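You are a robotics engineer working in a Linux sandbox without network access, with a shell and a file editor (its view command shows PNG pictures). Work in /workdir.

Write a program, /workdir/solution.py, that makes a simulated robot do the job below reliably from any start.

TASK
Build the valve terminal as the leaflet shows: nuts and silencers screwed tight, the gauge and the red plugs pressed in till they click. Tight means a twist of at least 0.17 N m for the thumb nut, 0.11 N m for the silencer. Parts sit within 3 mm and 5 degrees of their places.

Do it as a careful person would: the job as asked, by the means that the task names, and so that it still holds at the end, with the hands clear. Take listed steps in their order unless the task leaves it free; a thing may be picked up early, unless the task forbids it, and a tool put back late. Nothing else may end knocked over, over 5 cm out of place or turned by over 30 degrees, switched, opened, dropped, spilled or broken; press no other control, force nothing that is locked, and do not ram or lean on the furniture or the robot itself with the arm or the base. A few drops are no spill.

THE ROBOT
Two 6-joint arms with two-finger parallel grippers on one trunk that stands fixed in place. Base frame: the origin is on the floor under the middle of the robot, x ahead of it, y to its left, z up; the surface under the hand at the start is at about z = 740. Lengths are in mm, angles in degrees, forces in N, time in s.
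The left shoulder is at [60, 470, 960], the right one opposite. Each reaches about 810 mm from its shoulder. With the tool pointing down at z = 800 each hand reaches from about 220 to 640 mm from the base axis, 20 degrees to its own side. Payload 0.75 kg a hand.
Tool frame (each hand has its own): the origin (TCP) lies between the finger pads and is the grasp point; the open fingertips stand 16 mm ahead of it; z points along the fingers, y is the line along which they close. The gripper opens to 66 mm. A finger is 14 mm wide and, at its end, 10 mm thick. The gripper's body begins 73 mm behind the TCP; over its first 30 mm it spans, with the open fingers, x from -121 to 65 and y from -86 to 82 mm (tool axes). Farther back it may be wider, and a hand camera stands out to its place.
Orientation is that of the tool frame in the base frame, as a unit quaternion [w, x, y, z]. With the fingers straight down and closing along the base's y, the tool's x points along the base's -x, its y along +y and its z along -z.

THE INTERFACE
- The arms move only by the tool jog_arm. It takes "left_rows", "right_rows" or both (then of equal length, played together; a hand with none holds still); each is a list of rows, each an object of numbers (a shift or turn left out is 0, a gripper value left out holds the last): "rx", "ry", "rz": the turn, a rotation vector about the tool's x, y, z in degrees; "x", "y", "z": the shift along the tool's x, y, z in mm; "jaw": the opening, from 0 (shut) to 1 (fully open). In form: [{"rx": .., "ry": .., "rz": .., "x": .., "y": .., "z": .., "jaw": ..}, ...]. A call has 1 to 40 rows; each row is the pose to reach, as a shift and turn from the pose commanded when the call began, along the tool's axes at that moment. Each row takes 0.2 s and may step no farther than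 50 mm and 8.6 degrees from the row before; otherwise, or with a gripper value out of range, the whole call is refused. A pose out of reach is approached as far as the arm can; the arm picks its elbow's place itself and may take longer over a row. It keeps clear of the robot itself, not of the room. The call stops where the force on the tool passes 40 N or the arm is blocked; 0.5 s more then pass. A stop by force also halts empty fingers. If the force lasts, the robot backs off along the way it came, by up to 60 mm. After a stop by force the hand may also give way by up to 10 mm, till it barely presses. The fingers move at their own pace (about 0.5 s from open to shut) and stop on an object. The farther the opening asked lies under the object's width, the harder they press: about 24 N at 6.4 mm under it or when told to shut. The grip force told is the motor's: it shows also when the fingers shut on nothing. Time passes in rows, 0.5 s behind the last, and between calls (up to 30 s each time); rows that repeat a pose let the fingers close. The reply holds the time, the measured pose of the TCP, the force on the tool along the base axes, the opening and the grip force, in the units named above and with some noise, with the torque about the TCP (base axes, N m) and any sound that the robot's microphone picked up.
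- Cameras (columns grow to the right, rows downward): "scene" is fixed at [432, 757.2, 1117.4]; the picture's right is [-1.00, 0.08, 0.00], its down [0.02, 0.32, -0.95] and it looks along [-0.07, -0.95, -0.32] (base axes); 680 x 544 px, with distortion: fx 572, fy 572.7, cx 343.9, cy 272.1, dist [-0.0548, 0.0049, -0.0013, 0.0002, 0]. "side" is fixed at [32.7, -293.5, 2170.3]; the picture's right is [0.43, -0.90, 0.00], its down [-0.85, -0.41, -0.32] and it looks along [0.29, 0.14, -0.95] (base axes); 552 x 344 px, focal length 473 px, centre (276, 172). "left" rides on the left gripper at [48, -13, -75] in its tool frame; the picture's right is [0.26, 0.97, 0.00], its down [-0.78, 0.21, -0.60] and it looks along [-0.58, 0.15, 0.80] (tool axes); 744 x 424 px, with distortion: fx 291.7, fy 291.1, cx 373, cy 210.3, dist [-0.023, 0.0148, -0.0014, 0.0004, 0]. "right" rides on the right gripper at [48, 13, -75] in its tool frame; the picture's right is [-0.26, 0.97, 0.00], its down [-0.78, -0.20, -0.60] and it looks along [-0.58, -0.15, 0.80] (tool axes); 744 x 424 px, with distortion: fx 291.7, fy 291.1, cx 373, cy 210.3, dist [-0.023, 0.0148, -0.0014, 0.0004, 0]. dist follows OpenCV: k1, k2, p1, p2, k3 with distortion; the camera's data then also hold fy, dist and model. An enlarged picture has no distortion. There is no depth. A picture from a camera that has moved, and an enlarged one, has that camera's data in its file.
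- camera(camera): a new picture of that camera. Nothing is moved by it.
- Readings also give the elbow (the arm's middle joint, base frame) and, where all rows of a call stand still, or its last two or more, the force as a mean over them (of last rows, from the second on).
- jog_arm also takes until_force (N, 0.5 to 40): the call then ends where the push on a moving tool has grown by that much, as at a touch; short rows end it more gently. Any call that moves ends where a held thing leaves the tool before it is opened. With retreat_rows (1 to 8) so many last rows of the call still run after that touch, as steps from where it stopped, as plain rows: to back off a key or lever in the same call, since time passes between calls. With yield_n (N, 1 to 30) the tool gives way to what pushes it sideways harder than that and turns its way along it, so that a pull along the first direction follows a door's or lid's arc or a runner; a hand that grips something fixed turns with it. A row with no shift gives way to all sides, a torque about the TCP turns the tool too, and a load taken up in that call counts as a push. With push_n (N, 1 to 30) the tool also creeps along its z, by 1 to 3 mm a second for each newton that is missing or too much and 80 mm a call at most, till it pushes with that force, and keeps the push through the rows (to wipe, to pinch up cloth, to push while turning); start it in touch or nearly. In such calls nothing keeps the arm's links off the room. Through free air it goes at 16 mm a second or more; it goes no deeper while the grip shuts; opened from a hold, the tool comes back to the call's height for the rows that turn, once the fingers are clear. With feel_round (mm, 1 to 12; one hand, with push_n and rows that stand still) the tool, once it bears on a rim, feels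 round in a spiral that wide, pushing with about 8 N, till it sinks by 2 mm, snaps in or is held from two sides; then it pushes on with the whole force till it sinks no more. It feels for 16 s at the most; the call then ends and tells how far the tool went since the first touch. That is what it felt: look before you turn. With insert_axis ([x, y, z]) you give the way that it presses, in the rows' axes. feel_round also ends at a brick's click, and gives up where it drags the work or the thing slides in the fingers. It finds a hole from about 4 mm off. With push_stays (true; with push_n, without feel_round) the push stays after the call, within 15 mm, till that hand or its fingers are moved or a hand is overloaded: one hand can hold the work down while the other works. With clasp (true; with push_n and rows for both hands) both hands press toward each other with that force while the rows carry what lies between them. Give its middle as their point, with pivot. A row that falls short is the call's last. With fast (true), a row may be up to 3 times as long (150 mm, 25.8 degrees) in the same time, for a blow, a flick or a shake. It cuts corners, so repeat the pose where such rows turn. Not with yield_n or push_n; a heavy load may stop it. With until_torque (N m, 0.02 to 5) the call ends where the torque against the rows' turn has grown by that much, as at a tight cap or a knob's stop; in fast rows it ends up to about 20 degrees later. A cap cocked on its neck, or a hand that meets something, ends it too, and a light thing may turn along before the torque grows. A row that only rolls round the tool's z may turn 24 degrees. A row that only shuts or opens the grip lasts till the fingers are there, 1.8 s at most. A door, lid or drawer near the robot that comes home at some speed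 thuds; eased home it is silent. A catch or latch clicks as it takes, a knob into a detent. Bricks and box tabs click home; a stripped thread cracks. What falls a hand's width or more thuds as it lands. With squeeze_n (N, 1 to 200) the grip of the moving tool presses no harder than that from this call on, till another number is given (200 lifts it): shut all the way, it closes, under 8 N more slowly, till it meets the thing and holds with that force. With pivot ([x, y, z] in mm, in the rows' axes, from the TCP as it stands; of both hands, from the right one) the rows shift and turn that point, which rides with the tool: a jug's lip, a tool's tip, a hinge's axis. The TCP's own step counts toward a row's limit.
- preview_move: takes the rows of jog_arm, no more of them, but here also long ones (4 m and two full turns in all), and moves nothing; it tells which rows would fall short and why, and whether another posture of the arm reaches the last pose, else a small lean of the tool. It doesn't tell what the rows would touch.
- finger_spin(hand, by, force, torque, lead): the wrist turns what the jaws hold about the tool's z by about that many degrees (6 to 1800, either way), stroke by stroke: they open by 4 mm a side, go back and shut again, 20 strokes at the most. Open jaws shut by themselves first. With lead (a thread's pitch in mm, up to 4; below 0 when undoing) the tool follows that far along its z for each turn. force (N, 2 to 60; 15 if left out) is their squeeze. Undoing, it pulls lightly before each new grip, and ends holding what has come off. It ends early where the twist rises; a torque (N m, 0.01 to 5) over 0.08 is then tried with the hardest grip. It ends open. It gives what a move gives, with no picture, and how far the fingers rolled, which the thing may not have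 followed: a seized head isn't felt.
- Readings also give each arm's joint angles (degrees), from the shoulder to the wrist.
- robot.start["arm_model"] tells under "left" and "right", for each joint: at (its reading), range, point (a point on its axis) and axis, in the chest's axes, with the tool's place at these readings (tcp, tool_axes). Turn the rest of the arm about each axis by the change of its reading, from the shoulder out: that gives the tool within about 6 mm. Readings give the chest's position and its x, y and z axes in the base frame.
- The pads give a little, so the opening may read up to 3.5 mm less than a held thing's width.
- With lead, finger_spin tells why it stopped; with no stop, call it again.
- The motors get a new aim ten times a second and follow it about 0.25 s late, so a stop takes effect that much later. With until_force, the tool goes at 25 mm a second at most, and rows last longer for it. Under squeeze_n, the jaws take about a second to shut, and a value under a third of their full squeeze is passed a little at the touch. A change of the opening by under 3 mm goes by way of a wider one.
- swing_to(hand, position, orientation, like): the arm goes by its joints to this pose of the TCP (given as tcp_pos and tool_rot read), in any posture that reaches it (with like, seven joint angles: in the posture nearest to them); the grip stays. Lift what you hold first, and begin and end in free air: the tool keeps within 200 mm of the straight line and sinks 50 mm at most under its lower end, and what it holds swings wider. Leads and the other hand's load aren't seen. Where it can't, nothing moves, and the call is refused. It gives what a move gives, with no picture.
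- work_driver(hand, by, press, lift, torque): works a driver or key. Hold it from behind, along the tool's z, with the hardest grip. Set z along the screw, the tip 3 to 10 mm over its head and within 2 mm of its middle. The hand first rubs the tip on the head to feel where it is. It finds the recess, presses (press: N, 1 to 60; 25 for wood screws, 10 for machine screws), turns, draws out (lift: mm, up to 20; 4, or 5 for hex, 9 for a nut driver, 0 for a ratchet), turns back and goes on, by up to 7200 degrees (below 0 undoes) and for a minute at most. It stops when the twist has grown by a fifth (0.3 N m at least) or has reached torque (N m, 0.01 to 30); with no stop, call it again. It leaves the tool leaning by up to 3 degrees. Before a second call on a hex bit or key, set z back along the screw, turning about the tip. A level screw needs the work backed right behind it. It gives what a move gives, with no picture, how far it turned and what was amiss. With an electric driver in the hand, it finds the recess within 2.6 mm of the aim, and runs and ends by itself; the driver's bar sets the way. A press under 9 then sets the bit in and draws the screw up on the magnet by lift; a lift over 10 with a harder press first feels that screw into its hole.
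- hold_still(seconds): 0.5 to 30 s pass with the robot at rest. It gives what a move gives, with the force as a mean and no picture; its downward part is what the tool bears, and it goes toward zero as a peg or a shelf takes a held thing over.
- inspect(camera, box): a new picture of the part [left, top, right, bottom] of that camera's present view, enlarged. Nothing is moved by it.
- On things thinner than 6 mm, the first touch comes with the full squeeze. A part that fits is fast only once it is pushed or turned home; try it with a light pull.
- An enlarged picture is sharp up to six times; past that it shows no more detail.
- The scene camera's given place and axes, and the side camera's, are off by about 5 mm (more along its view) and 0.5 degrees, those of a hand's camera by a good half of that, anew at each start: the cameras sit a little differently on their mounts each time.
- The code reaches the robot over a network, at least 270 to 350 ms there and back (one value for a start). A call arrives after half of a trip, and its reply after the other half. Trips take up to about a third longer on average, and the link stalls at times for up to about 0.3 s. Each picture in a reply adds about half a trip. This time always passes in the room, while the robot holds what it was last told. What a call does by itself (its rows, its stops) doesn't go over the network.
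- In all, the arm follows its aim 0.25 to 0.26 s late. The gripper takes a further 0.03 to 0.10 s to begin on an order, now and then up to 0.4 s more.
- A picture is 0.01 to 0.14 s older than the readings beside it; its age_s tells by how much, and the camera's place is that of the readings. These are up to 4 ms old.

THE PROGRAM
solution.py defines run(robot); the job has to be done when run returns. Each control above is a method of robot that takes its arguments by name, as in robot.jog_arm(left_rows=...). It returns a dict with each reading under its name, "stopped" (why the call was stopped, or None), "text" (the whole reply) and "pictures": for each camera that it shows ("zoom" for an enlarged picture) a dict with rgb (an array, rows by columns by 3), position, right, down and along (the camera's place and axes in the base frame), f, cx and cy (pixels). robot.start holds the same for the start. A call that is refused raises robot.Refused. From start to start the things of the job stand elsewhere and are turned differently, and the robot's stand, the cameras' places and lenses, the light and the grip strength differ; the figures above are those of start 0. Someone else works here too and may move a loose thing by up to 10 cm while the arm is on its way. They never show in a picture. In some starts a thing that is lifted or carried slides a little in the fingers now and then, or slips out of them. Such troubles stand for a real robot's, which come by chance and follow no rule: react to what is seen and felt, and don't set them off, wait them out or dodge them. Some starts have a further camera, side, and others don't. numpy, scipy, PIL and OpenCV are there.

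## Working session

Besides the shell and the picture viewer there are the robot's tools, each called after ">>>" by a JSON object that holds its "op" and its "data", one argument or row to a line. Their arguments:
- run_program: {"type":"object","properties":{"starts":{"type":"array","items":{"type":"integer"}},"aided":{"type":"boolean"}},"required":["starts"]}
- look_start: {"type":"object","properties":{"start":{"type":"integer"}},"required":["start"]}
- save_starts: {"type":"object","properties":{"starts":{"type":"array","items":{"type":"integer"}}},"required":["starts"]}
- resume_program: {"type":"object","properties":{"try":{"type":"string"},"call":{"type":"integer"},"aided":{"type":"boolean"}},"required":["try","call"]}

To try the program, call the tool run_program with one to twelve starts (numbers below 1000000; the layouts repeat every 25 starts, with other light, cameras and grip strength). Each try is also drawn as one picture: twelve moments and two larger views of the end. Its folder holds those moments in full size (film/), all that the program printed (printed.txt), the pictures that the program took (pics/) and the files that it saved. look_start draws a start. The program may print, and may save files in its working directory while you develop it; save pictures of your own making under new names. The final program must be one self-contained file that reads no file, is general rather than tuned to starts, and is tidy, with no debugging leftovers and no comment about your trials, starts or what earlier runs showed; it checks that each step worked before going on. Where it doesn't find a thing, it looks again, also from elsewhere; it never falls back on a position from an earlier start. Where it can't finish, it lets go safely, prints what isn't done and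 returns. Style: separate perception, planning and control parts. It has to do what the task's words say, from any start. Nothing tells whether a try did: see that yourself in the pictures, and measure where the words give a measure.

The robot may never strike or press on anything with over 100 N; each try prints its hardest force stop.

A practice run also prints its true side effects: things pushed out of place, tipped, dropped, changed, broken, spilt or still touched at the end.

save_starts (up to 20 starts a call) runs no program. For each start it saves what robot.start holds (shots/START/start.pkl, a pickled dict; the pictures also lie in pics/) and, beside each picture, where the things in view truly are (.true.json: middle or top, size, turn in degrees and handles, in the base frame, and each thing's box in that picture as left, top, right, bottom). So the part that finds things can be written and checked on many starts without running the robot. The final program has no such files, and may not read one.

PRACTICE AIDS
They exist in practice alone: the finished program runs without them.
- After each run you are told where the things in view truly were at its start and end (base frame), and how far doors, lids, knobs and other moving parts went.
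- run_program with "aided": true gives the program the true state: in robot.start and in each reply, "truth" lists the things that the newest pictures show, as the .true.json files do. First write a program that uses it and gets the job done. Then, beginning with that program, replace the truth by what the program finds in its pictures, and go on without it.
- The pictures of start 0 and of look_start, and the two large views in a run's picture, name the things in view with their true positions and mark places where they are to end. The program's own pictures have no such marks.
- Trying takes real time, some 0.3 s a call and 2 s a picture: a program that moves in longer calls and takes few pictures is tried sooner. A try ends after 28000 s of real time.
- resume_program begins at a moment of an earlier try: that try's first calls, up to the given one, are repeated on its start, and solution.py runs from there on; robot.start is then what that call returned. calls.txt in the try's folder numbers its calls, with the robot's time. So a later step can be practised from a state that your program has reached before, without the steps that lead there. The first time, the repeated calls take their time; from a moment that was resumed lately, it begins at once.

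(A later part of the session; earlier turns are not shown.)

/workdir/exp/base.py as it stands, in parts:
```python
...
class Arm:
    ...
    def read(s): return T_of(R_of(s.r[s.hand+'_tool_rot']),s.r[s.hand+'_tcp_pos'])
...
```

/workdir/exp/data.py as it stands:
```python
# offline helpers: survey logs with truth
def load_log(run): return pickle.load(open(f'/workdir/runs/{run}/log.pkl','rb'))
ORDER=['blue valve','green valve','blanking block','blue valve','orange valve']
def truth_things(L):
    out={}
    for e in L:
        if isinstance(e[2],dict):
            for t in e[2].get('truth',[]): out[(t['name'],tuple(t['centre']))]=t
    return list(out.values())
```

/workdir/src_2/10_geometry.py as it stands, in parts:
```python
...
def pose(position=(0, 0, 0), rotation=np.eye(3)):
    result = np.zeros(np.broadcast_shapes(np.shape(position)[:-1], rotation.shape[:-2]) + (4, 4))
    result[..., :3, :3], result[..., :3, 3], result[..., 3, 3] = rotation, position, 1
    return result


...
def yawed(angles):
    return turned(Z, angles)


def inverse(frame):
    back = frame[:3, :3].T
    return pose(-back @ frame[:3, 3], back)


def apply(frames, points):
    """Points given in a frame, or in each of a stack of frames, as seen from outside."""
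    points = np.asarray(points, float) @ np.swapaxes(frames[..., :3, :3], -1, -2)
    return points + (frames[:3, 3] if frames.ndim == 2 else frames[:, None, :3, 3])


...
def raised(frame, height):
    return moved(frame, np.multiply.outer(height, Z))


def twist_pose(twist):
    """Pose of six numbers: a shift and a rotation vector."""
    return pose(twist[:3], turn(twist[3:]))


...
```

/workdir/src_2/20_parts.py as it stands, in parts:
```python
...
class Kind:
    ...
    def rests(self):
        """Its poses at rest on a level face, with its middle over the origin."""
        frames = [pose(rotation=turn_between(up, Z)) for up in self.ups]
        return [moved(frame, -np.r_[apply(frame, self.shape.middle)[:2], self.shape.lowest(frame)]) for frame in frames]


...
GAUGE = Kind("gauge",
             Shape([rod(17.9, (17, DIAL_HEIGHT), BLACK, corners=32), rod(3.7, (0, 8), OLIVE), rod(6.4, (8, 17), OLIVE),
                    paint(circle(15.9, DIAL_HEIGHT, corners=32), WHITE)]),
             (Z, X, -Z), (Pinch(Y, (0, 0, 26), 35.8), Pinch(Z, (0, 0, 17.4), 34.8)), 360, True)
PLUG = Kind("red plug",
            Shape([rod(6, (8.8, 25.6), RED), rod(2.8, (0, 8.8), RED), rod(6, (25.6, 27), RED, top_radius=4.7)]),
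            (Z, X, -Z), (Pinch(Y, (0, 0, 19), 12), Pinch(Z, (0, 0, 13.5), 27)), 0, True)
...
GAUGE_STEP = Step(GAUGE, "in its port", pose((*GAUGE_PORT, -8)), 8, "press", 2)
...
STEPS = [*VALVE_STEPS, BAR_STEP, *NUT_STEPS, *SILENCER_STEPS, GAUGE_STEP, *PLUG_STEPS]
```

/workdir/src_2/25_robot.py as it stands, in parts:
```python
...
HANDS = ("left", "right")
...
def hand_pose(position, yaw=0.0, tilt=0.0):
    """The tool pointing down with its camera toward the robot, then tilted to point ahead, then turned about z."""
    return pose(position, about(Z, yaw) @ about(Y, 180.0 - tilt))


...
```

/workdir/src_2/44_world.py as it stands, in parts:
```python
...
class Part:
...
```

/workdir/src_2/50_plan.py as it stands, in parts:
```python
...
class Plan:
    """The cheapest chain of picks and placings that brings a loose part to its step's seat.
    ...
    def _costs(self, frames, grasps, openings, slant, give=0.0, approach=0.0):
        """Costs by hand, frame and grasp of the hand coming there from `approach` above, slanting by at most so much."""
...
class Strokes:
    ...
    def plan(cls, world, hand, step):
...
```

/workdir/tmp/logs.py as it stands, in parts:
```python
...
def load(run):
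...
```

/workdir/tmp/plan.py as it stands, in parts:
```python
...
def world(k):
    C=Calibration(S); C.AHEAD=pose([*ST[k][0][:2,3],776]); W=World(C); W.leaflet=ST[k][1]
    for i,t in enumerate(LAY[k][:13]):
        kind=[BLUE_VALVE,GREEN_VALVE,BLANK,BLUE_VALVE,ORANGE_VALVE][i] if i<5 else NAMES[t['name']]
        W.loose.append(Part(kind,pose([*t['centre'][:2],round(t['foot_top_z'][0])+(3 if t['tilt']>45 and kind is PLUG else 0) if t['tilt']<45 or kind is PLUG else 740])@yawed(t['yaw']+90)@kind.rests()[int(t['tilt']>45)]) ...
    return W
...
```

```bash
cd /workdir && cat tmp/logs.py; cat > tmp/track.py <<'E'
import sys
sys.path.insert(0,'/workdir/tmp')
from logs import load
L=load(sys.argv[1]); last=None
for n,(name,kw,r) in enumerate(L):
    if isinstance(r,str): continue
    t=[(x['centre'],x['yaw'],x['tilt']) for x in r.get('truth') or [] if x['name']==sys.argv[2]]
    if t and t!=last: print(n,name,r.get('time'),t); last=t
E
./py tmp/track.py 027_start89 "pressure gauge"; ./py tmp/track.py 027_start87 "clamp bar"
```

```text
import pickle,glob
def load(run):
    L=[]
    with open(glob.glob('/workdir/runs/%s*/log.pkl'%run)[0],'rb') as f:
        while True:
            try: x=pickle.load(f)
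            except EOFError: return L
            if isinstance(x,list): return x
            L.append(x)
0 start 0.0 [([599.0, -272.0, 757.0], 35.0, 0)]
958 jog_arm 1798.9 [([631.0, -326.0, 757.0], 26.0, 180)]
0 start 0.0 [([570.0, 32.0, 745.0], -89.0, 0)]
530 jog_arm 932.3 [([554.0, 29.0, 745.0], -79.0, 0)]
531 jog_arm 934.7 [([551.0, 31.0, 802.0], -79.0, 1)]
532 jog_arm 936.4 [([554.0, 30.0, 807.0], -79.0, 0)]
533 camera None [([555.0, 30.0, 807.0], -79.0, 0)]
534 jog_arm 940.1 [([555.0, 32.0, 887.0], -79.0, 0)]
535 jog_arm 949.0 [([348.0, 104.0, 852.0], 84.0, 15)]
536 jog_arm 951.2 [([339.0, 115.0, 845.0], 61.0, 1)]
537 jog_arm 953.2 [([339.0, 113.0, 805.0], 61.0, 0)]
539 jog_arm 955.3 [([340.0, 114.0, 807.0], 60.0, 1)]
540 jog_arm 957.5 [([341.0, 115.0, 759.0], 60.0, 2)]
541 swing_to 958.6 [([341.0, 113.0, 764.0], 61.0, 2)]
542 swing_to 959.6 [([340.0, 115.0, 756.0], 60.0, 2)]
543 swing_to 960.7 [([339.0, 119.0, 746.0], 61.0, 1)]
544 swing_to 961.7 [([340.0, 117.0, 745.0], 61.0, 0)]
545 swing_to 962.7 [([341.0, 115.0, 745.0], 60.0, 0)]
546 swing_to 963.7 [([342.0, 115.0, 745.0], 60.0, 0)]
552 jog_arm 984.9 [([346.0, 144.0, 745.0], 60.0, 0)]
553 camera None [([350.0, 168.0, 745.0], 60.0, 0)]
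554 inspect None [([352.0, 184.0, 745.0], 60.0, 0)]
607 jog_arm 1125.4 [([353.0, 183.0, 745.0], 61.0, 0)]
608 jog_arm 1127.9 [([355.0, 183.0, 806.0], 61.0, 0)]
609 jog_arm 1129.7 [([353.0, 182.0, 807.0], 61.0, 0)]
612 jog_arm 1137.2 [([340.0, 115.0, 807.0], -119.0, 1)]
615 jog_arm 1140.2 [([338.0, 113.0, 807.0], -120.0, 0)]
616 jog_arm 1142.5 [([339.0, 115.0, 759.0], -120.0, 0)]
617 swing_to 1143.5 [([342.0, 111.0, 764.0], -121.0, 1)]
618 swing_to 1144.6 [([339.0, 115.0, 756.0], -119.0, 0)]
619 swing_to 1145.6 [([339.0, 116.0, 747.0], -119.0, 1)]
620 swing_to 1146.7 [([339.0, 116.0, 745.0], -119.0, 0)]
621 swing_to 1147.7 [([340.0, 115.0, 745.0], -119.0, 0)]
644 jog_arm 1187.3 [([341.0, 114.0, 745.0], -119.0, 0)]
645 jog_arm 1189.8 [([344.0, 112.0, 745.0], -121.0, 0)]
690 jog_arm 1287.7 [([344.0, 111.0, 804.0], -121.0, 1)]
691 jog_arm 1289.4 [([345.0, 111.0, 804.0], -121.0, 0)]
694 jog_arm 1292.6 [([345.0, 110.0, 835.0], -121.0, 0)]
695 jog_arm 1295.9 [([412.0, -57.0, 860.0], -90.0, 1)]
698 swing_to 1299.8 [([414.0, -55.0, 867.0], -90.0, 1)]
699 swing_to 1300.9 [([414.0, -58.0, 856.0], -90.0, 1)]
700 swing_to 1301.9 [([414.0, -57.0, 849.0], -90.0, 2)]
701 swing_to 1303.0 [([413.0, -58.0, 846.0], -90.0, 2)]
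702 swing_to 1304.0 [([413.0, -58.0, 843.0], -90.0, 2)]
705 swing_to 1306.8 [([414.0, -57.0, 837.0], -90.0, 2)]
706 swing_to 1307.8 [([413.0, -57.0, 835.0], -90.0, 2)]
707 swing_to 1308.8 [([413.0, -56.0, 834.0], -90.0, 2)]
708 swing_to 1309.8 [([413.0, -57.0, 833.0], -90.0, 2)]
709 swing_to 1310.8 [([414.0, -57.0, 827.0], -91.0, 8)]
710 swing_to 1311.8 [([414.0, -57.0, 826.0], -91.0, 9)]
711 swing_to 1312.8 [([415.0, -57.0, 826.0], -91.0, 9)]
712 swing_to 1313.9 [([415.0, -56.0, 826.0], -91.0, 9)]
714 jog_arm 1317.1 [([414.0, -59.0, 866.0], -91.0, 8)]
715 jog_arm 1318.6 [([414.0, -59.0, 867.0], -91.0, 7)]
716 jog_arm 1319.8 [([415.0, -58.0, 866.0], -90.0, 7)]
717 camera None [([415.0, -57.0, 866.0], -91.0, 7)]
719 swing_to 1323.8 [([416.0, -52.0, 891.0], -90.0, 3)]
720 swing_to 1324.9 [([413.0, -56.0, 859.0], -90.0, 1)]
721 swing_to 1325.9 [([413.0, -56.0, 851.0], -90.0, 2)]
722 swing_to 1326.9 [([413.0, -57.0, 846.0], -90.0, 2)]
723 swing_to 1327.9 [([412.0, -58.0, 842.0], -90.0, 2)]
725 inspect None [([412.0, -58.0, 841.0], -90.0, 2)]
726 swing_to 1331.0 [([415.0, -55.0, 838.0], -90.0, 2)]
727 swing_to 1332.0 [([413.0, -56.0, 835.0], -90.0, 2)]
728 swing_to 1333.0 [([413.0, -56.0, 834.0], -90.0, 2)]
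731 swing_to 1336.0 [([413.0, -56.0, 833.0], -90.0, 3)]
732 swing_to 1337.1 [([414.0, -56.0, 826.0], -90.0, 9)]
733 swing_to 1338.1 [([415.0, -56.0, 826.0], -90.0, 9)]
736 swing_to 1341.2 [([416.0, -56.0, 826.0], -90.0, 9)]
737 jog_arm 1343.5 [([416.0, -57.0, 867.0], -90.0, 9)]
738 jog_arm 1344.9 [([414.0, -55.0, 867.0], -90.0, 7)]
739 jog_arm 1346.1 [([414.0, -56.0, 864.0], -90.0, 7)]
740 camera None [([414.0, -55.0, 864.0], -90.0, 7)]
741 inspect None [([413.0, -56.0, 863.0], -90.0, 7)]
742 swing_to 1349.8 [([416.0, -50.0, 891.0], -90.0, 3)]
743 swing_to 1350.8 [([413.0, -53.0, 857.0], -90.0, 1)]
744 swing_to 1351.9 [([414.0, -53.0, 849.0], -90.0, 1)]
745 swing_to 1352.9 [([414.0, -54.0, 845.0], -90.0, 1)]
746 swing_to 1353.9 [([413.0, -54.0, 842.0], -90.0, 1)]
747 camera None [([413.0, -54.0, 841.0], -90.0, 1)]
749 swing_to 1356.9 [([412.0, -55.0, 835.0], -90.0, 2)]
750 swing_to 1357.9 [([415.0, -52.0, 835.0], -90.0, 1)]
751 swing_to 1358.9 [([414.0, -53.0, 833.0], -90.0, 3)]
752 swing_to 1360.0 [([414.0, -53.0, 828.0], -90.0, 8)]
753 swing_to 1361.0 [([415.0, -53.0, 827.0], -90.0, 9)]
754 swing_to 1362.0 [([416.0, -51.0, 827.0], -90.0, 9)]
756 jog_arm 1365.3 [([416.0, -51.0, 866.0], -90.0, 9)]
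757 jog_arm 1366.8 [([415.0, -59.0, 866.0], -90.0, 8)]
758 jog_arm 1368.0 [([415.0, -58.0, 865.0], -90.0, 8)]
761 swing_to 1371.7 [([416.0, -52.0, 891.0], -88.0, 1)]
762 swing_to 1372.7 [([414.0, -56.0, 857.0], -90.0, 2)]
763 swing_to 1373.7 [([414.0, -57.0, 847.0], -90.0, 3)]
764 swing_to 1374.8 [([414.0, -57.0, 843.0], -90.0, 3)]
765 swing_to 1375.8 [([413.0, -56.0, 840.0], -90.0, 2)]
766 camera None [([413.0, -56.0, 839.0], -90.0, 2)]
768 swing_to 1378.6 [([413.0, -56.0, 837.0], -90.0, 2)]
769 swing_to 1379.6 [([414.0, -55.0, 836.0], -90.0, 2)]
770 swing_to 1380.6 [([414.0, -56.0, 834.0], -90.0, 2)]
771 swing_to 1381.6 [([413.0, -58.0, 831.0], -91.0, 5)]
772 swing_to 1382.7 [([413.0, -57.0, 826.0], -90.0, 9)]
774 swing_to 1384.7 [([414.0, -57.0, 826.0], -90.0, 9)]
776 jog_arm 1388.1 [([415.0, -56.0, 865.0], -91.0, 9)]
777 jog_arm 1389.7 [([415.0, -49.0, 866.0], -90.0, 8)]
781 swing_to 1394.2 [([415.0, -45.0, 895.0], -88.0, 3)]
782 swing_to 1395.3 [([414.0, -49.0, 859.0], -90.0, 1)]
783 swing_to 1396.3 [([413.0, -50.0, 850.0], -90.0, 1)]
784 swing_to 1397.3 [([414.0, -50.0, 846.0], -90.0, 1)]
785 swing_to 1398.4 [([414.0, -50.0, 843.0], -90.0, 1)]
786 swing_to 1399.4 [([414.0, -50.0, 842.0], -90.0, 1)]
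787 camera None [([414.0, -51.0, 841.0], -90.0, 1)]
788 inspect None [([413.0, -51.0, 841.0], -90.0, 1)]
789 swing_to 1402.2 [([413.0, -49.0, 838.0], -90.0, 2)]
790 swing_to 1403.2 [([414.0, -50.0, 835.0], -90.0, 2)]
791 swing_to 1404.3 [([414.0, -50.0, 834.0], -90.0, 2)]
792 swing_to 1405.3 [([414.0, -50.0, 832.0], -90.0, 4)]
793 swing_to 1406.3 [([414.0, -50.0, 828.0], -90.0, 9)]
794 swing_to 1407.3 [([414.0, -50.0, 827.0], -91.0, 9)]
795 swing_to 1408.3 [([415.0, -50.0, 827.0], -91.0, 9)]
796 swing_to 1409.4 [([415.0, -49.0, 827.0], -90.0, 9)]
797 jog_arm 1411.7 [([415.0, -49.0, 866.0], -91.0, 9)]
798 jog_arm 1413.1 [([415.0, -57.0, 865.0], -90.0, 8)]
800 inspect None [([415.0, -57.0, 866.0], -90.0, 8)]
801 swing_to 1417.0 [([416.0, -52.0, 894.0], -89.0, 3)]
802 swing_to 1418.1 [([414.0, -56.0, 858.0], -90.0, 1)]
803 swing_to 1419.1 [([413.0, -57.0, 849.0], -90.0, 2)]
804 swing_to 1420.2 [([413.0, -57.0, 845.0], -90.0, 2)]
805 swing_to 1421.2 [([413.0, -58.0, 839.0], -90.0, 2)]
808 swing_to 1424.2 [([413.0, -58.0, 837.0], -90.0, 2)]
809 swing_to 1425.2 [([415.0, -55.0, 836.0], -90.0, 2)]
810 swing_to 1426.2 [([414.0, -56.0, 834.0], -90.0, 2)]
811 swing_to 1427.2 [([414.0, -57.0, 833.0], -90.0, 3)]
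812 swing_to 1428.2 [([414.0, -57.0, 828.0], -90.0, 7)]
813 swing_to 1429.3 [([414.0, -57.0, 826.0], -90.0, 9)]
815 swing_to 1431.3 [([415.0, -57.0, 826.0], -90.0, 9)]
817 jog_arm 1434.6 [([415.0, -56.0, 866.0], -90.0, 9)]
818 jog_arm 1436.5 [([414.0, -53.0, 865.0], -90.0, 8)]
821 swing_to 1440.0 [([403.0, -62.0, 867.0], -89.0, 3)]
822 swing_to 1441.0 [([404.0, -63.0, 839.0], -90.0, 5)]
823 camera None [([404.0, -63.0, 838.0], -90.0, 5)]
824 inspect None [([404.0, -64.0, 835.0], -90.0, 5)]
825 swing_to 1444.3 [([406.0, -49.0, 829.0], -87.0, 3)]
826 swing_to 1445.4 [([405.0, -48.0, 813.0], -88.0, 2)]
827 swing_to 1446.4 [([405.0, -48.0, 814.0], -88.0, 2)]
829 swing_to 1448.4 [([405.0, -48.0, 811.0], -88.0, 1)]
830 swing_to 1449.5 [([405.0, -48.0, 811.0], -88.0, 2)]
831 jog_arm 1450.7 [([406.0, -47.0, 811.0], -85.0, 0)]
832 jog_arm 1452.8 [([403.0, -49.0, 811.0], -90.0, 0)]
871 jog_arm 1519.7 [([407.0, -49.0, 811.0], -83.0, 0)]
887 jog_arm 1541.1 [([408.0, -48.0, 811.0], -84.0, 0)]
915 jog_arm 1578.1 [([408.0, -48.0, 812.0], -84.0, 3)]
916 jog_arm 1580.7 [([408.0, -47.0, 865.0], -84.0, 3)]
917 jog_arm 1582.1 [([408.0, -47.0, 867.0], -85.0, 3)]
920 jog_arm 1590.6 [([414.0, -132.0, 859.0], 91.0, 5)]
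923 swing_to 1594.4 [([416.0, -130.0, 866.0], 90.0, 5)]
924 swing_to 1595.4 [([414.0, -132.0, 855.0], 90.0, 5)]
925 swing_to 1596.4 [([414.0, -133.0, 847.0], 90.0, 4)]
926 swing_to 1597.5 [([414.0, -133.0, 843.0], 90.0, 4)]
927 swing_to 1598.5 [([415.0, -133.0, 841.0], 90.0, 4)]
928 camera None [([415.0, -133.0, 840.0], 90.0, 4)]
930 swing_to 1601.9 [([415.0, -133.0, 837.0], 91.0, 4)]
931 swing_to 1602.9 [([414.0, -132.0, 833.0], 90.0, 4)]
934 swing_to 1606.0 [([414.0, -133.0, 832.0], 91.0, 5)]
935 swing_to 1607.0 [([414.0, -132.0, 828.0], 91.0, 10)]
936 swing_to 1608.0 [([416.0, -131.0, 827.0], 90.0, 9)]
937 swing_to 1609.1 [([416.0, -130.0, 827.0], 90.0, 9)]
939 jog_arm 1612.4 [([417.0, -132.0, 866.0], 90.0, 9)]
940 jog_arm 1613.8 [([415.0, -132.0, 870.0], 90.0, 11)]
941 jog_arm 1615.0 [([414.0, -130.0, 865.0], 90.0, 11)]
943 inspect None [([414.0, -131.0, 865.0], 90.0, 11)]
944 swing_to 1619.1 [([416.0, -128.0, 868.0], 90.0, 2)]
945 swing_to 1620.1 [([415.0, -133.0, 855.0], 90.0, 2)]
946 swing_to 1621.1 [([414.0, -135.0, 847.0], 90.0, 2)]
947 swing_to 1622.2 [([415.0, -134.0, 844.0], 90.0, 2)]
948 swing_to 1623.2 [([415.0, -135.0, 842.0], 90.0, 2)]
950 inspect None [([414.0, -135.0, 842.0], 90.0, 2)]
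951 swing_to 1626.5 [([414.0, -133.0, 835.0], 91.0, 1)]
952 swing_to 1627.5 [([414.0, -134.0, 833.0], 90.0, 3)]
955 swing_to 1630.6 [([414.0, -134.0, 828.0], 90.0, 10)]
956 swing_to 1631.7 [([415.0, -133.0, 828.0], 89.0, 10)]
957 swing_to 1632.7 [([416.0, -133.0, 828.0], 89.0, 10)]
958 swing_to 1633.7 [([416.0, -132.0, 828.0], 89.0, 10)]
959 jog_arm 1636.0 [([417.0, -133.0, 867.0], 89.0, 10)]
960 jog_arm 1637.5 [([414.0, -132.0, 870.0], 90.0, 11)]
961 jog_arm 1638.7 [([413.0, -133.0, 868.0], 89.0, 11)]
962 camera None [([414.0, -133.0, 868.0], 89.0, 11)]
964 swing_to 1643.0 [([416.0, -127.0, 868.0], 91.0, 3)]
965 swing_to 1644.1 [([415.0, -133.0, 856.0], 90.0, 2)]
966 swing_to 1645.1 [([414.0, -134.0, 848.0], 90.0, 1)]
967 swing_to 1646.1 [([415.0, -134.0, 844.0], 90.0, 1)]
968 swing_to 1647.1 [([415.0, -134.0, 842.0], 90.0, 1)]
971 swing_to 1650.5 [([414.0, -133.0, 835.0], 91.0, 1)]
972 swing_to 1651.5 [([414.0, -133.0, 835.0], 90.0, 1)]
973 swing_to 1652.5 [([414.0, -133.0, 834.0], 90.0, 2)]
974 swing_to 1653.5 [([415.0, -133.0, 833.0], 90.0, 4)]
975 swing_to 1654.6 [([414.0, -134.0, 828.0], 91.0, 10)]
976 swing_to 1655.6 [([415.0, -132.0, 828.0], 90.0, 10)]
977 swing_to 1656.6 [([418.0, -130.0, 827.0], 90.0, 9)]
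978 swing_to 1657.6 [([418.0, -129.0, 827.0], 90.0, 9)]
979 jog_arm 1660.0 [([419.0, -131.0, 866.0], 90.0, 9)]
980 jog_arm 1661.4 [([413.0, -137.0, 868.0], 90.0, 11)]
981 jog_arm 1662.6 [([413.0, -137.0, 867.0], 90.0, 11)]
984 swing_to 1666.9 [([415.0, -131.0, 866.0], 91.0, 2)]
985 swing_to 1668.0 [([415.0, -138.0, 856.0], 90.0, 1)]
986 swing_to 1669.0 [([414.0, -139.0, 846.0], 90.0, 1)]
987 swing_to 1670.0 [([414.0, -140.0, 843.0], 90.0, 1)]
988 swing_to 1671.0 [([414.0, -140.0, 841.0], 90.0, 1)]
991 swing_to 1674.6 [([416.0, -139.0, 836.0], 90.0, 1)]
992 swing_to 1675.6 [([415.0, -138.0, 835.0], 90.0, 1)]
993 swing_to 1676.6 [([415.0, -138.0, 834.0], 90.0, 2)]
994 jog_arm 1678.3 [([415.0, -139.0, 857.0], 90.0, 2)]
995 jog_arm 1679.8 [([415.0, -133.0, 860.0], 90.0, 3)]
998 swing_to 1683.5 [([416.0, -128.0, 865.0], 91.0, 2)]
999 swing_to 1684.6 [([414.0, -133.0, 856.0], 90.0, 2)]
1000 swing_to 1685.7 [([414.0, -133.0, 848.0], 90.0, 2)]
1001 swing_to 1686.7 [([414.0, -134.0, 844.0], 90.0, 1)]
1002 swing_to 1687.7 [([414.0, -134.0, 843.0], 90.0, 1)]
1005 swing_to 1691.1 [([414.0, -133.0, 835.0], 90.0, 1)]
1006 swing_to 1692.1 [([415.0, -131.0, 835.0], 90.0, 1)]
1007 swing_to 1693.1 [([415.0, -131.0, 834.0], 90.0, 2)]
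1008 swing_to 1694.1 [([414.0, -132.0, 834.0], 90.0, 3)]
1009 swing_to 1695.1 [([414.0, -132.0, 833.0], 90.0, 4)]
1010 swing_to 1696.2 [([414.0, -132.0, 829.0], 90.0, 8)]
1011 swing_to 1697.2 [([415.0, -132.0, 829.0], 90.0, 8)]
1012 swing_to 1698.2 [([416.0, -131.0, 829.0], 90.0, 8)]
1013 swing_to 1699.3 [([415.0, -130.0, 829.0], 90.0, 8)]
1014 jog_arm 1701.6 [([416.0, -131.0, 864.0], 90.0, 8)]
1015 jog_arm 1703.0 [([414.0, -140.0, 864.0], 90.0, 9)]
1018 swing_to 1707.0 [([416.0, -133.0, 866.0], 92.0, 3)]
1019 swing_to 1708.1 [([415.0, -142.0, 854.0], 90.0, 2)]
1020 swing_to 1709.1 [([414.0, -143.0, 847.0], 90.0, 2)]
1021 swing_to 1710.1 [([415.0, -143.0, 845.0], 90.0, 2)]
1022 swing_to 1711.1 [([415.0, -142.0, 842.0], 90.0, 2)]
1024 swing_to 1713.5 [([414.0, -142.0, 836.0], 90.0, 2)]
1025 swing_to 1714.5 [([414.0, -142.0, 835.0], 90.0, 2)]
1026 swing_to 1715.5 [([414.0, -142.0, 834.0], 90.0, 2)]
1027 swing_to 1716.5 [([414.0, -141.0, 834.0], 90.0, 2)]
1028 jog_arm 1718.2 [([412.0, -144.0, 856.0], 90.0, 2)]
1029 jog_arm 1719.6 [([415.0, -138.0, 859.0], 90.0, 2)]
1030 camera None [([415.0, -137.0, 859.0], 90.0, 2)]
1031 swing_to 1722.2 [([415.0, -133.0, 862.0], 91.0, 2)]
1032 swing_to 1723.3 [([416.0, -137.0, 856.0], 90.0, 2)]
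1033 swing_to 1724.3 [([415.0, -137.0, 848.0], 90.0, 1)]
1034 swing_to 1725.3 [([416.0, -137.0, 844.0], 90.0, 2)]
1035 swing_to 1726.4 [([415.0, -138.0, 843.0], 90.0, 2)]
1036 swing_to 1727.4 [([415.0, -137.0, 840.0], 90.0, 2)]
1038 swing_to 1729.7 [([415.0, -137.0, 836.0], 90.0, 2)]
1039 swing_to 1730.7 [([415.0, -136.0, 835.0], 90.0, 2)]
1040 swing_to 1731.8 [([416.0, -136.0, 835.0], 90.0, 2)]
1041 jog_arm 1733.5 [([415.0, -137.0, 857.0], 90.0, 1)]
1042 jog_arm 1734.9 [([414.0, -139.0, 858.0], 90.0, 2)]
1043 camera None [([414.0, -140.0, 858.0], 90.0, 2)]
1044 swing_to 1737.4 [([413.0, -135.0, 861.0], 91.0, 2)]
1045 swing_to 1738.5 [([414.0, -139.0, 854.0], 90.0, 2)]
1046 swing_to 1739.5 [([414.0, -140.0, 847.0], 90.0, 2)]
1047 swing_to 1740.5 [([413.0, -140.0, 844.0], 90.0, 2)]
1048 swing_to 1741.5 [([413.0, -139.0, 842.0], 90.0, 1)]
1049 camera None [([413.0, -139.0, 841.0], 90.0, 1)]
1050 swing_to 1743.9 [([413.0, -139.0, 836.0], 90.0, 1)]
1051 swing_to 1744.9 [([415.0, -139.0, 835.0], 90.0, 2)]
1053 jog_arm 1747.6 [([416.0, -139.0, 858.0], 90.0, 2)]
1054 jog_arm 1749.0 [([413.0, -135.0, 860.0], 90.0, 2)]
1056 swing_to 1751.4 [([413.0, -131.0, 863.0], 91.0, 2)]
1057 swing_to 1752.5 [([414.0, -134.0, 857.0], 90.0, 2)]
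1058 swing_to 1753.5 [([413.0, -135.0, 848.0], 90.0, 2)]
1059 swing_to 1754.6 [([414.0, -135.0, 845.0], 90.0, 2)]
1060 swing_to 1755.6 [([413.0, -136.0, 843.0], 90.0, 2)]
1061 camera None [([413.0, -136.0, 842.0], 90.0, 2)]
1062 swing_to 1757.9 [([412.0, -135.0, 835.0], 90.0, 2)]
1063 swing_to 1758.9 [([413.0, -135.0, 835.0], 90.0, 2)]
1065 jog_arm 1761.6 [([413.0, -136.0, 858.0], 90.0, 1)]
1066 jog_arm 1763.1 [([414.0, -141.0, 859.0], 90.0, 2)]
1068 swing_to 1765.5 [([415.0, -137.0, 863.0], 91.0, 2)]
1069 swing_to 1766.6 [([415.0, -141.0, 854.0], 90.0, 2)]
1070 swing_to 1767.7 [([415.0, -142.0, 846.0], 90.0, 2)]
1071 swing_to 1768.7 [([415.0, -141.0, 844.0], 90.0, 1)]
1072 swing_to 1769.7 [([415.0, -141.0, 842.0], 90.0, 1)]
1074 swing_to 1772.1 [([415.0, -140.0, 837.0], 91.0, 2)]
1075 swing_to 1773.1 [([416.0, -140.0, 835.0], 90.0, 2)]
1077 jog_arm 1775.8 [([416.0, -141.0, 859.0], 90.0, 2)]
1078 jog_arm 1777.3 [([417.0, -141.0, 865.0], 90.0, 2)]
1079 jog_arm 1783.8 [([489.0, -650.0, 816.0], 121.0, 2)]
1080 jog_arm 1785.0 [([488.0, -650.0, 808.0], 121.0, 2)]
1082 jog_arm 1787.5 [([487.0, -650.0, 808.0], 120.0, 2)]
1083 jog_arm 1789.7 [([487.0, -650.0, 762.0], 120.0, 2)]
1084 swing_to 1790.8 [([490.0, -652.0, 767.0], 121.0, 2)]
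1085 swing_to 1791.8 [([488.0, -650.0, 758.0], 121.0, 2)]
1086 swing_to 1792.9 [([486.0, -650.0, 749.0], 120.0, 2)]
1087 swing_to 1793.9 [([485.0, -649.0, 746.0], 120.0, 2)]
1088 swing_to 1794.9 [([486.0, -649.0, 745.0], 120.0, 2)]
1090 jog_arm 1797.8 [([486.0, -649.0, 745.0], 120.0, 0)]
```

View /workdir/runs/027_start89/film.png

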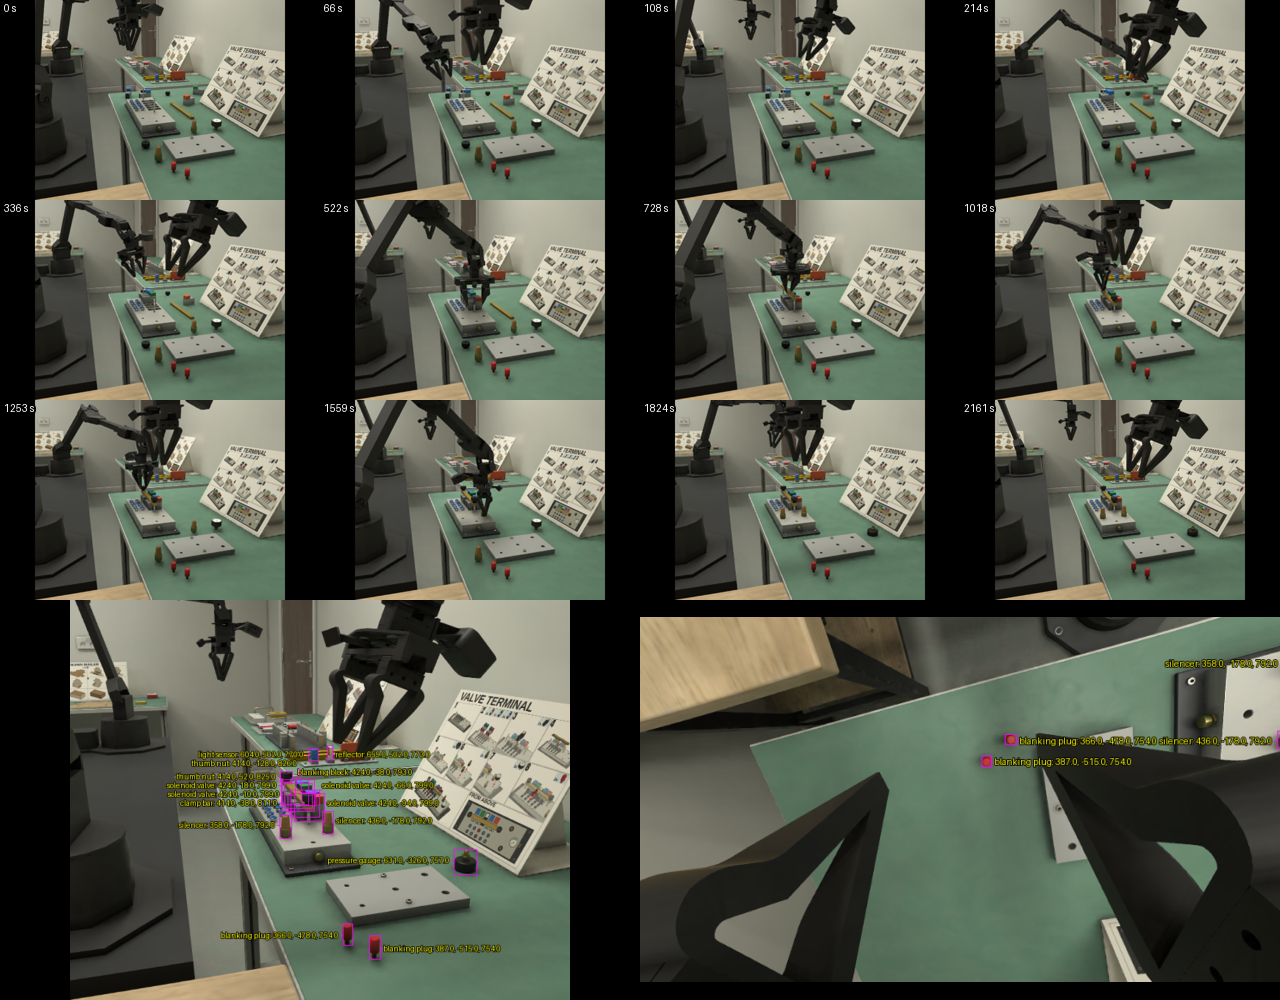

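```bash
cd /workdir && cat tmp/plan.py; cat src/42*.py
```

```text
import glob,sys
exec(''.join(open(f).read() for f in sorted(glob.glob('src/[1-5]*.py')))+open('exp/dev.py').read()+open('exp/data.py').read())
NAMES={'clamp bar':BAR,'thumb nut':NUT,'silencer':SILENCER,'blanking plug':PLUG,'pressure gauge':GAUGE}
LAY=pickle.load(open('tmp/lay.pkl','rb')); S=pickle.load(open('shots/0/start.pkl','rb'))
ST=pickle.load(open('tmp/stations.pkl','rb'))
def world(k):
    C=Calibration(S); C.AHEAD=pose([*ST[k][0][:2,3],776]); W=World(C); W.leaflet=ST[k][1]
    for i,t in enumerate(LAY[k][:13]):
        kind=[BLUE_VALVE,GREEN_VALVE,BLANK,BLUE_VALVE,ORANGE_VALVE][i] if i<5 else NAMES[t['name']]
        W.loose.append(Part(kind,pose([*t['centre'][:2],round(t['foot_top_z'][0])+(3 if t['tilt']>45 and kind is PLUG else 0) if t['tilt']<45 or kind is PLUG else 740])@yawed(t['yaw']+90)@kind.rests()[int(t['tilt']>45)]))
    return W
def desc(W,h,T):
    q=W.calibration.linkages[h].backward(T); return '%s%d/e%d'%(h[0].upper(),angle_between(T[:3,2],-Z),q[2])
if __name__=='__main__':
  print(len(FINGER_POINTS),len(HOUSING_POINTS))
  for k in map(int,sys.argv[1:]):
    W=world(k); out=[]; t0=time.time(); now={h:hand_pose((0,0,0)) for h in HANDS}
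    for step in STEPS:
        parts=[p for p in W.loose if p.kind is step.kind]; part=parts[0]; s=''
        for n in range(5):
            P=Plan(W,part,step); pk=P.pick(now)
            if pk is None: s+=' NONE'; break
            sk=pose_twist(inverse(part.frame)@pk.tool@inverse(pk.grasp.tool)); rk=np.linalg.norm(sk[:2]); sk=sk[5]
            if n==0: s+='%.0f'%pk.cost
            s+=' '+desc(W,pk.hand,pk.tool)+('~%d'%round(sk) if abs(sk)>1 else '')+('r' if rk>3 else '')
            fr,seat=P.place(pk.hand,pk.grasp); s+='>'+desc(W,pk.hand,fr@pk.grasp.tool)[1:]
            if seat: break
            part.frame=fr
        if step.thread:
            h=min(HANDS,key=lambda h:np.linalg.norm(W.calibration.linkages[h].shoulder-(W.station@step.seat)[:3,3])); W.loose.remove(part); st=Strokes.plan(W,h,step); W.loose.append(part)
            if st.last-st.first<320: out.append('win%s %d..%d'%(step.where.split()[2],st.first,st.last))
        W.loose.remove(part); W.seated[step]=0
        if not s.split(' ')[0].isdigit() or int(s.split(' ')[0])>7 or step is NUT_STEPS[0]: out.append(step.kind.name.split()[0][:3]+' '+s)
    print(k,'%.0fs'%(time.time()-t0),' | '.join(out),flush=True)


# ======================================================================================
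# Perception: where the hands and their cameras truly are
# ======================================================================================

def read_pose(reply, hand):
    w, x, y, z = reply[hand + "_tool_rot"]
    return pose(reply[hand + "_tcp_pos"], Rotation.from_quat([x, y, z, w]).as_matrix())


class Calibration:
    """Each joint's offset, each camera's shift on its mount and the manifold's pose, from sightings of the manifold."""

    ARM_DOUBT = (1.5, 1.5, 2.0, 4.0, 4.0, 4.0, 2.5, 2.5, 2.5, 0.3, 0.3, 0.3)
    MANIFOLD_DOUBT = (200.0, 200.0, 1.0, 0.005, 0.005, 20.0)
    AHEAD = pose((400, -60, TABLE_TOP + MANIFOLD_HEIGHT))
    MISFIT = spread(0.3, 0.3, 0.3, 0.12, 0.12, 0.1)

    def __init__(self, start):
        self.linkages = {hand: Linkage(hand, start) for hand in HANDS}
        self.nominal_mounts = {hand: inverse(read_pose(start, hand)) @ Picture(start["pictures"][hand]).frame
                               for hand in HANDS}
        self.prior = spread(*(2 * self.ARM_DOUBT + self.MANIFOLD_DOUBT))
        self.covariance = self.prior
        self.values = np.zeros(30)
        self.sightings = []

    def offsets(self, hand):
        return self.values[12 * HANDS.index(hand):][:6]

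    def mount(self, hand):
        return self.nominal_mounts[hand] @ twist_pose(self.values[12 * HANDS.index(hand) + 6:][:6])

    def tool(self, hand, joints):
        return self.linkages[hand].forward(joints + self.offsets(hand))

    def joints_for(self, hand, tools):
        return self.linkages[hand].backward(tools) - self.offsets(hand)

    def camera(self, hand, joints):
        return self.tool(hand, joints) @ self.mount(hand)

    def joints_of_picture(self, hand, picture, near):
        return self.linkages[hand].backward(picture.frame @ inverse(self.nominal_mounts[hand]), near)

    def knows(self, hand):
        return sum(sighting[0] == hand for sighting in self.sightings)

    @property
    def station(self):
        return self.AHEAD @ twist_pose(self.values[24:])

    def _predict(self, hand, joints):
        """The manifold's pose in the camera's frame, and how each value moves it in its own frame."""
        seen = inverse(self.camera(hand, joints)) @ self.station
        jacobian = np.zeros((6, 30))
        first = 12 * HANDS.index(hand)
        twists = self.linkages[hand].twists(joints + self.offsets(hand))
        jacobian[:, first:first + 6] = -adjoint(inverse(self.station)) @ twists
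        jacobian[:, first + 6:first + 12] = -adjoint(inverse(seen))
        jacobian[:, 24:] = np.eye(6)
        return seen, jacobian

    def expect(self, hand, joints):
        """The manifold's pose in the camera's frame, with its covariance."""
        seen, jacobian = self._predict(hand, joints)
        return seen, jacobian @ self.covariance @ jacobian.T + 4 * self.MISFIT

    def learn(self, hand, joints, fit):
        weight = np.linalg.inv(np.linalg.inv(fit.information + 1e-6 * np.eye(6)) + self.MISFIT)
        self.sightings.append((hand, joints, fit.frame, weight))
        for _ in range(6):
            information = np.linalg.inv(self.prior)
            pull = -information @ self.values
            for hand, joints, frame, weight in self.sightings:
                seen, jacobian = self._predict(hand, joints)
                miss = pose_twist(inverse(seen) @ frame)
                if len(self.sightings) > 8:
                    weight = weight / (1 + miss @ weight @ miss / 30)
                information += jacobian.T @ weight @ jacobian
                pull += jacobian.T @ weight @ miss
            self.covariance = np.linalg.inv(information)
            step = self.covariance @ pull
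            self.values = self.values + step
            if np.abs(step).max() < 0.2:
                break


def onto_level(picture, camera, pixels, height):
    """Where the rays through the pixels meet the level plane at that height."""
    rays = picture.rays(np.asarray(pixels, float)) @ camera[:3, :3].T
    return camera[:3, 3] + rays * ((height - camera[2, 3]) / np.minimum(rays[..., 2:], -1e-3))


def find_port_grid(picture, camera):
    """The manifold's pose in the camera's frame, from the two rows of blue ports; None when they don't show."""
    red, green, blue = np.moveaxis(picture.rgb.astype(np.float32) + 8, 2, 0)
    mask = (blue > 1.4 * red) & (blue > 1.12 * green) & (blue > 60)
    stats = cv2.connectedComponentsWithStats(mask.astype(np.uint8))[2][1:]
    whole = picture.shows(stats[:, :2], 1) & picture.shows(stats[:, :2] + stats[:, 2:4], 1)
    stats = stats[whole & (stats[:, 4] > 15) & (stats[:, 4] < 2500)]
    pixels = stats[:, :2] + (stats[:, 2:4] - 1) / 2
    top = TABLE_TOP + MANIFOLD_HEIGHT
    spots = onto_level(picture, camera, pixels, top + PORT_TOP) @ [1, 1j, 0]
    ports = grid(PORTS, VALVE_PLACES, [PORT_TOP - 0.5])
    gaskets = grid((-12, 4, 20), VALVE_PLACES, [0])[None] + 6 * Y
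    pattern = (ports - ports[0]) @ [1, 1j, 0]
    lens = np.array([[picture.f, 0, picture.centre[0]], [0, picture.f, picture.centre[1]], [0, 0, 1]])
    best, darkest = None, 0.9
    for first, last in itertools.permutations(spots, 2):
        scale = (last - first) / pattern[4]
        misses = np.abs((first + scale * pattern)[:, None] - spots)
        met = misses.min(1) < 6
        if not 0.7 < abs(scale) < 1.4 or met.sum() < 9:
            continue
        guess = inverse(camera) @ pose((first.real, first.imag, top)) @ yawed(np.angle(scale, True)) @ pose(-ports[0])
        vector, shift = cv2.solvePnPRefineLM(ports[met], pixels[misses.argmin(1)[met]], lens, None,
                                             cv2.Rodrigues(guess[:3, :3])[0], guess[:3, 3:].copy())
        frame = pose(shift[:, 0], cv2.Rodrigues(vector)[0])
        brightness = np.mean(picture.colours_at(picture.project(apply(frame, gaskets)), 1)[..., 0])
        beside = np.mean(picture.colours_at(picture.project(apply(frame, gaskets + 8 * Y)), 0.5)[..., 0])
        if brightness / beside < darkest:
            best, darkest = frame, brightness / beside
    return best
```

```bash
cd /workdir && cat > tmp/g1.py <<'E'
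import sys; sys.argv=sys.argv[:1]; __name__='x'
exec(open('/workdir/tmp/plan.py').read())
W=world(14); now={h:hand_pose((0,0,0)) for h in HANDS}
W.loose=[p for p in W.loose if p.kind is PLUG]
for s in STEPS[:-3]: W.seated[s]=0
for at in [(626,-332),(500,-550),(560,-200)]:
  for r in (2,):
    part=Part(GAUGE,pose((*at,740))@GAUGE.rests()[r]); W.loose.append(part)
    t0=time.time(); P=Plan(W,part,GAUGE_STEP); print(at,r,len(P.places),P.seats,np.isfinite(P.to_go).sum(),np.isfinite(P.onward).sum(),time.time()-t0)
    c=P._costs(part.frame[None],P.grasps,np.clip(P.widths+16,0,66),58)[:,0]; print('pickable',np.isfinite(c).sum(1),np.isfinite(c+P.onward).sum(1))
    g=P.grasps
    ang=np.degrees(np.arccos(-g[:,2,2]))
    print('onward angles',np.unique(ang[np.isfinite(P.onward)].round()))
    print('pick angles',np.unique(ang[np.isfinite(c).any(0)].round()))
    W.loose.remove(part)
E
./py tmp/g1.py
```

```text
(626, -332) 2 145 1 137 3098 6.011865139007568
pickable [  0 445] [0 0]Traceback (most recent call last):
  File "/workdir/tmp/g1.py", line 13, in <module>
    print('onward angles',np.unique(ang[np.isfinite(P.onward)].round()))
                                    ~~~^^^^^^^^^^^^^^^^^^^^^^^
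IndexError: too many indices for array: array is 1-dimensional, but 2 were indexed
```

```bash
cd /workdir && sed -i "s/ang\[np.isfinite(P.onward)\]/ang[np.isfinite(P.onward).any(0)]/" tmp/g1.py && ./py tmp/g1.py
```

```text
(626, -332) 2 145 1 137 3098 6.352020978927612
pickable [  0 445] [0 0]
onward angles [  0.   7.   8.  15.  22.  23.  30.  38.  45.  52.  53.  60.  68.  75.  82.  83.  90.  97.  98. 105. 112. 113. 120. 128. 135. 142.]
pick angles [128. 135. 142. 150. 157. 158. 165. 172. 180.]
(500, -550) 2 145 1 137 3098 6.171964883804321
pickable [  0 705] [0 0]
onward angles [  0.   7.   8.  15.  22.  23.  30.  38.  45.  52.  53.  60.  68.  75.  82.  83.  90.  97.  98. 105. 112. 113. 120. 128. 135. 142.]
pick angles [128. 135. 142. 150. 157. 158. 165. 172. 180.]
(560, -200) 2 145 1 137 3098 5.215234279632568
pickable [  0 419] [0 0]
onward angles [  0.   7.   8.  15.  22.  23.  30.  38.  45.  52.  53.  60.  68.  75.  82.  83.  90.  97.  98. 105. 112. 113. 120. 128. 135. 142.]
pick angles [128. 135. 142. 150. 157. 158. 165. 172. 180.]
```

```bash
cd /workdir && cat > tmp/g1.py <<'E'
import sys; sys.argv=sys.argv[:1]; __name__='x'
exec(open('/workdir/tmp/plan.py').read())
W=world(14); now={h:hand_pose((0,0,0)) for h in HANDS}
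W.loose=[p for p in W.loose if p.kind is PLUG]
for s in STEPS[:-3]: W.seated[s]=0
for at in [(626,-332),(500,-550)]:
    part=Part(GAUGE,pose((*at,740))@GAUGE.rests()[2]); W.loose.append(part)
    P=Plan(W,part,GAUGE_STEP); g=P.grasps; ang=np.degrees(np.arccos(-g[:,2,2]))
    print(part.frame.round(2))
    for yaw in range(0,360,30):
        c=P._costs((part.frame@yawed(yaw))[None],P.grasps,np.clip(P.widths+16,0,66),58)[:,0]
        t=c+P.onward; i=np.unravel_index(t.argmin(),t.shape)
        print(yaw,np.isfinite(t).sum(1),t.min().round(1),(part.frame@yawed(yaw)@g[i[1]])[:3,2].round(2),ang[i[1]].round())
    W.loose.remove(part)
E
./py tmp/g1.py
```

```text
[[  -1.      0.      0.    626.  ]
 [   0.      1.      0.   -332.  ]
 [  -0.      0.     -1.    774.85]
 [   0.      0.      0.      1.  ]]
0 [0 0] inf [ 0.  0. -1.] 180.0
30 [0 9] 10.9 [ 0.53 -0.3  -0.79] 142.0
60 [0 9] 11.1 [ 0.35 -0.61 -0.71] 135.0
90 [0 0] inf [ 0.  0. -1.] 180.0
120 [0 0] inf [ 0.  0. -1.] 180.0
150 [0 0] inf [ 0.  0. -1.] 180.0
180 [0 0] inf [ 0.  0. -1.] 180.0
210 [0 0] inf [ 0.  0. -1.] 180.0
240 [0 0] inf [ 0.  0. -1.] 180.0
270 [0 9] 11.3 [-0.    0.61 -0.79] 142.0
300 [0 5] 10.8 [ 0.35  0.61 -0.71] 135.0
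330 [0 0] inf [ 0.  0. -1.] 180.0
[[  -1.      0.      0.    500.  ]
 [   0.      1.      0.   -550.  ]
 [  -0.      0.     -1.    774.85]
 [   0.      0.      0.      1.  ]]
0 [0 0] inf [ 0.  0. -1.] 180.0
30 [0 0] inf [ 0.  0. -1.] 180.0
60 [0 4] 11.1 [ 0.3  -0.53 -0.79] 142.0
90 [0 4] 10.7 [ 0.   -0.71 -0.71] 135.0
120 [0 4] 10.5 [-0.35 -0.61 -0.71] 135.0
150 [0 6] 10.8 [-0.53 -0.3  -0.79] 142.0
180 [0 3] 11.6 [-0.61 -0.   -0.79] 142.0
210 [0 3] 11.2 [-0.53  0.3  -0.79] 142.0
240 [0 7] 10.7 [-0.3   0.53 -0.79] 142.0
270 [0 9] 10.6 [-0.    0.71 -0.71] 135.0
300 [0 9] 10.8 [ 0.35  0.61 -0.71] 135.0
330 [0 3] 11.3 [ 0.53  0.3  -0.79] 142.0
```

```bash
cd /workdir && cat > tmp/g2.py <<'E'
import sys; sys.argv=sys.argv[:1]; __name__='x'
exec(open('/workdir/tmp/plan.py').read())
part=pose((533.5,78.2,740))@yawed(105)
T=part@twist_pose(np.array([0,5.7,35.77,114.93,-114.93,22.86])); print(T.round(2))
st=pose((424-5.8,-38-1,776))
for dz in (0,6):
  B=inverse(raised(T,dz))
  print('stud',apply(B,apply(st,(-10,90,53.5))).round(1))
  for y in (56,28):
    print('coil',apply(B,apply(st,np.array([(3.8,y+10,45.3),(27,y+10,45.3),(3.8,y-10,45.3),(27,y-10,45.3)]))).round(1).tolist())
E
./py tmp/g2.py; grep -n calibration -A5 runs/027_start73/notes.txt | head -8; ls runs/027_start73/film; ls exp tmp/*.py | tr '\n' ' '
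```

```text
[[  0.89   0.26   0.37 527.99]
 [  0.24  -0.97   0.1   76.72]
 [  0.38   0.    -0.92 775.77]
 [  0.     0.     0.     1.  ]]
stud [-92.5  -6.2 -96.5]
coil [[-89.1, 20.6, -86.2], [-68.3, 26.6, -77.6], [-93.8, 39.9, -88.2], [-73.1, 45.9, -79.6]]
coil [[-95.7, 47.6, -88.9], [-75.0, 53.7, -80.4], [-100.5, 67.0, -90.9], [-79.8, 73.0, -82.3]]
stud [-94.8  -6.2 -90.9]
coil [[-91.3, 20.6, -80.6], [-70.6, 26.6, -72.1], [-96.1, 39.9, -82.6], [-75.4, 45.9, -74.0]]
coil [[-98.0, 47.6, -83.4], [-77.3, 53.7, -74.8], [-102.8, 67.0, -85.4], [-82.1, 73.0, -76.8]]
18:[23 73] calibration [[ 1.88  0.55 -0.47 -4.22  0.4   0.28]
19- [ 1.55  0.88 -1.24  0.22  0.08  0.03]
20- [ 0.19  0.39 -0.43 -0.75  2.13  2.  ]
21- [-2.11  1.25 -0.06  0.24 -0.    0.04]
22- [17.41 21.63  0.04 -0.    0.   -0.22]]
23-[42 124] leaflet [ 796.78 -133.77  740.04] -9.22 0.78
00_0s.png
01_36s.png
02_66s.png
03_94s.png
04_157s.png
05_198s.png
06_264s.png
07_329s.png
08_423s.png
09_561s.png
10_737s.png
11_896s.png
tmp/a1.py tmp/a2.py tmp/a3.py tmp/a4.py tmp/a5.py tmp/a6.py tmp/a7.py tmp/a7b.py tmp/a7c.py tmp/a8.py tmp/a9.py tmp/b1.py tmp/b2.py tmp/b3.py tmp/b4.py tmp/beam.py tmp/cnt.py tmp/col.py tmp/cov.py tmp/det.py tmp/dial.py tmp/fr.py tmp/g1.py tmp/g2.py tmp/jt.py tmp/k.py tmp/lag.py tmp/lag2.py tmp/lay.py tmp/logs.py tmp/mock.py tmp/p13.py tmp/pics.py tmp/plan.py tmp/plan2.py tmp/plan3.py tmp/plan4.py tmp/replay.py tmp/show.py tmp/sn.py tmp/snap.py tmp/sunk.py tmp/sup.py tmp/sup2.py tmp/sup3.py tmp/sup_a.py tmp/sup_b.py tmp/sup_c.py tmp/track.py tmp/views.py  exp: all.py ba.py base.py cfg.py data.py dev.py dims.py e1.py e2.py e3.py kin.py main.py n1.py x0.py x1.py x2.py x3.py x4.py x5.py x6.py x7.py 
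```

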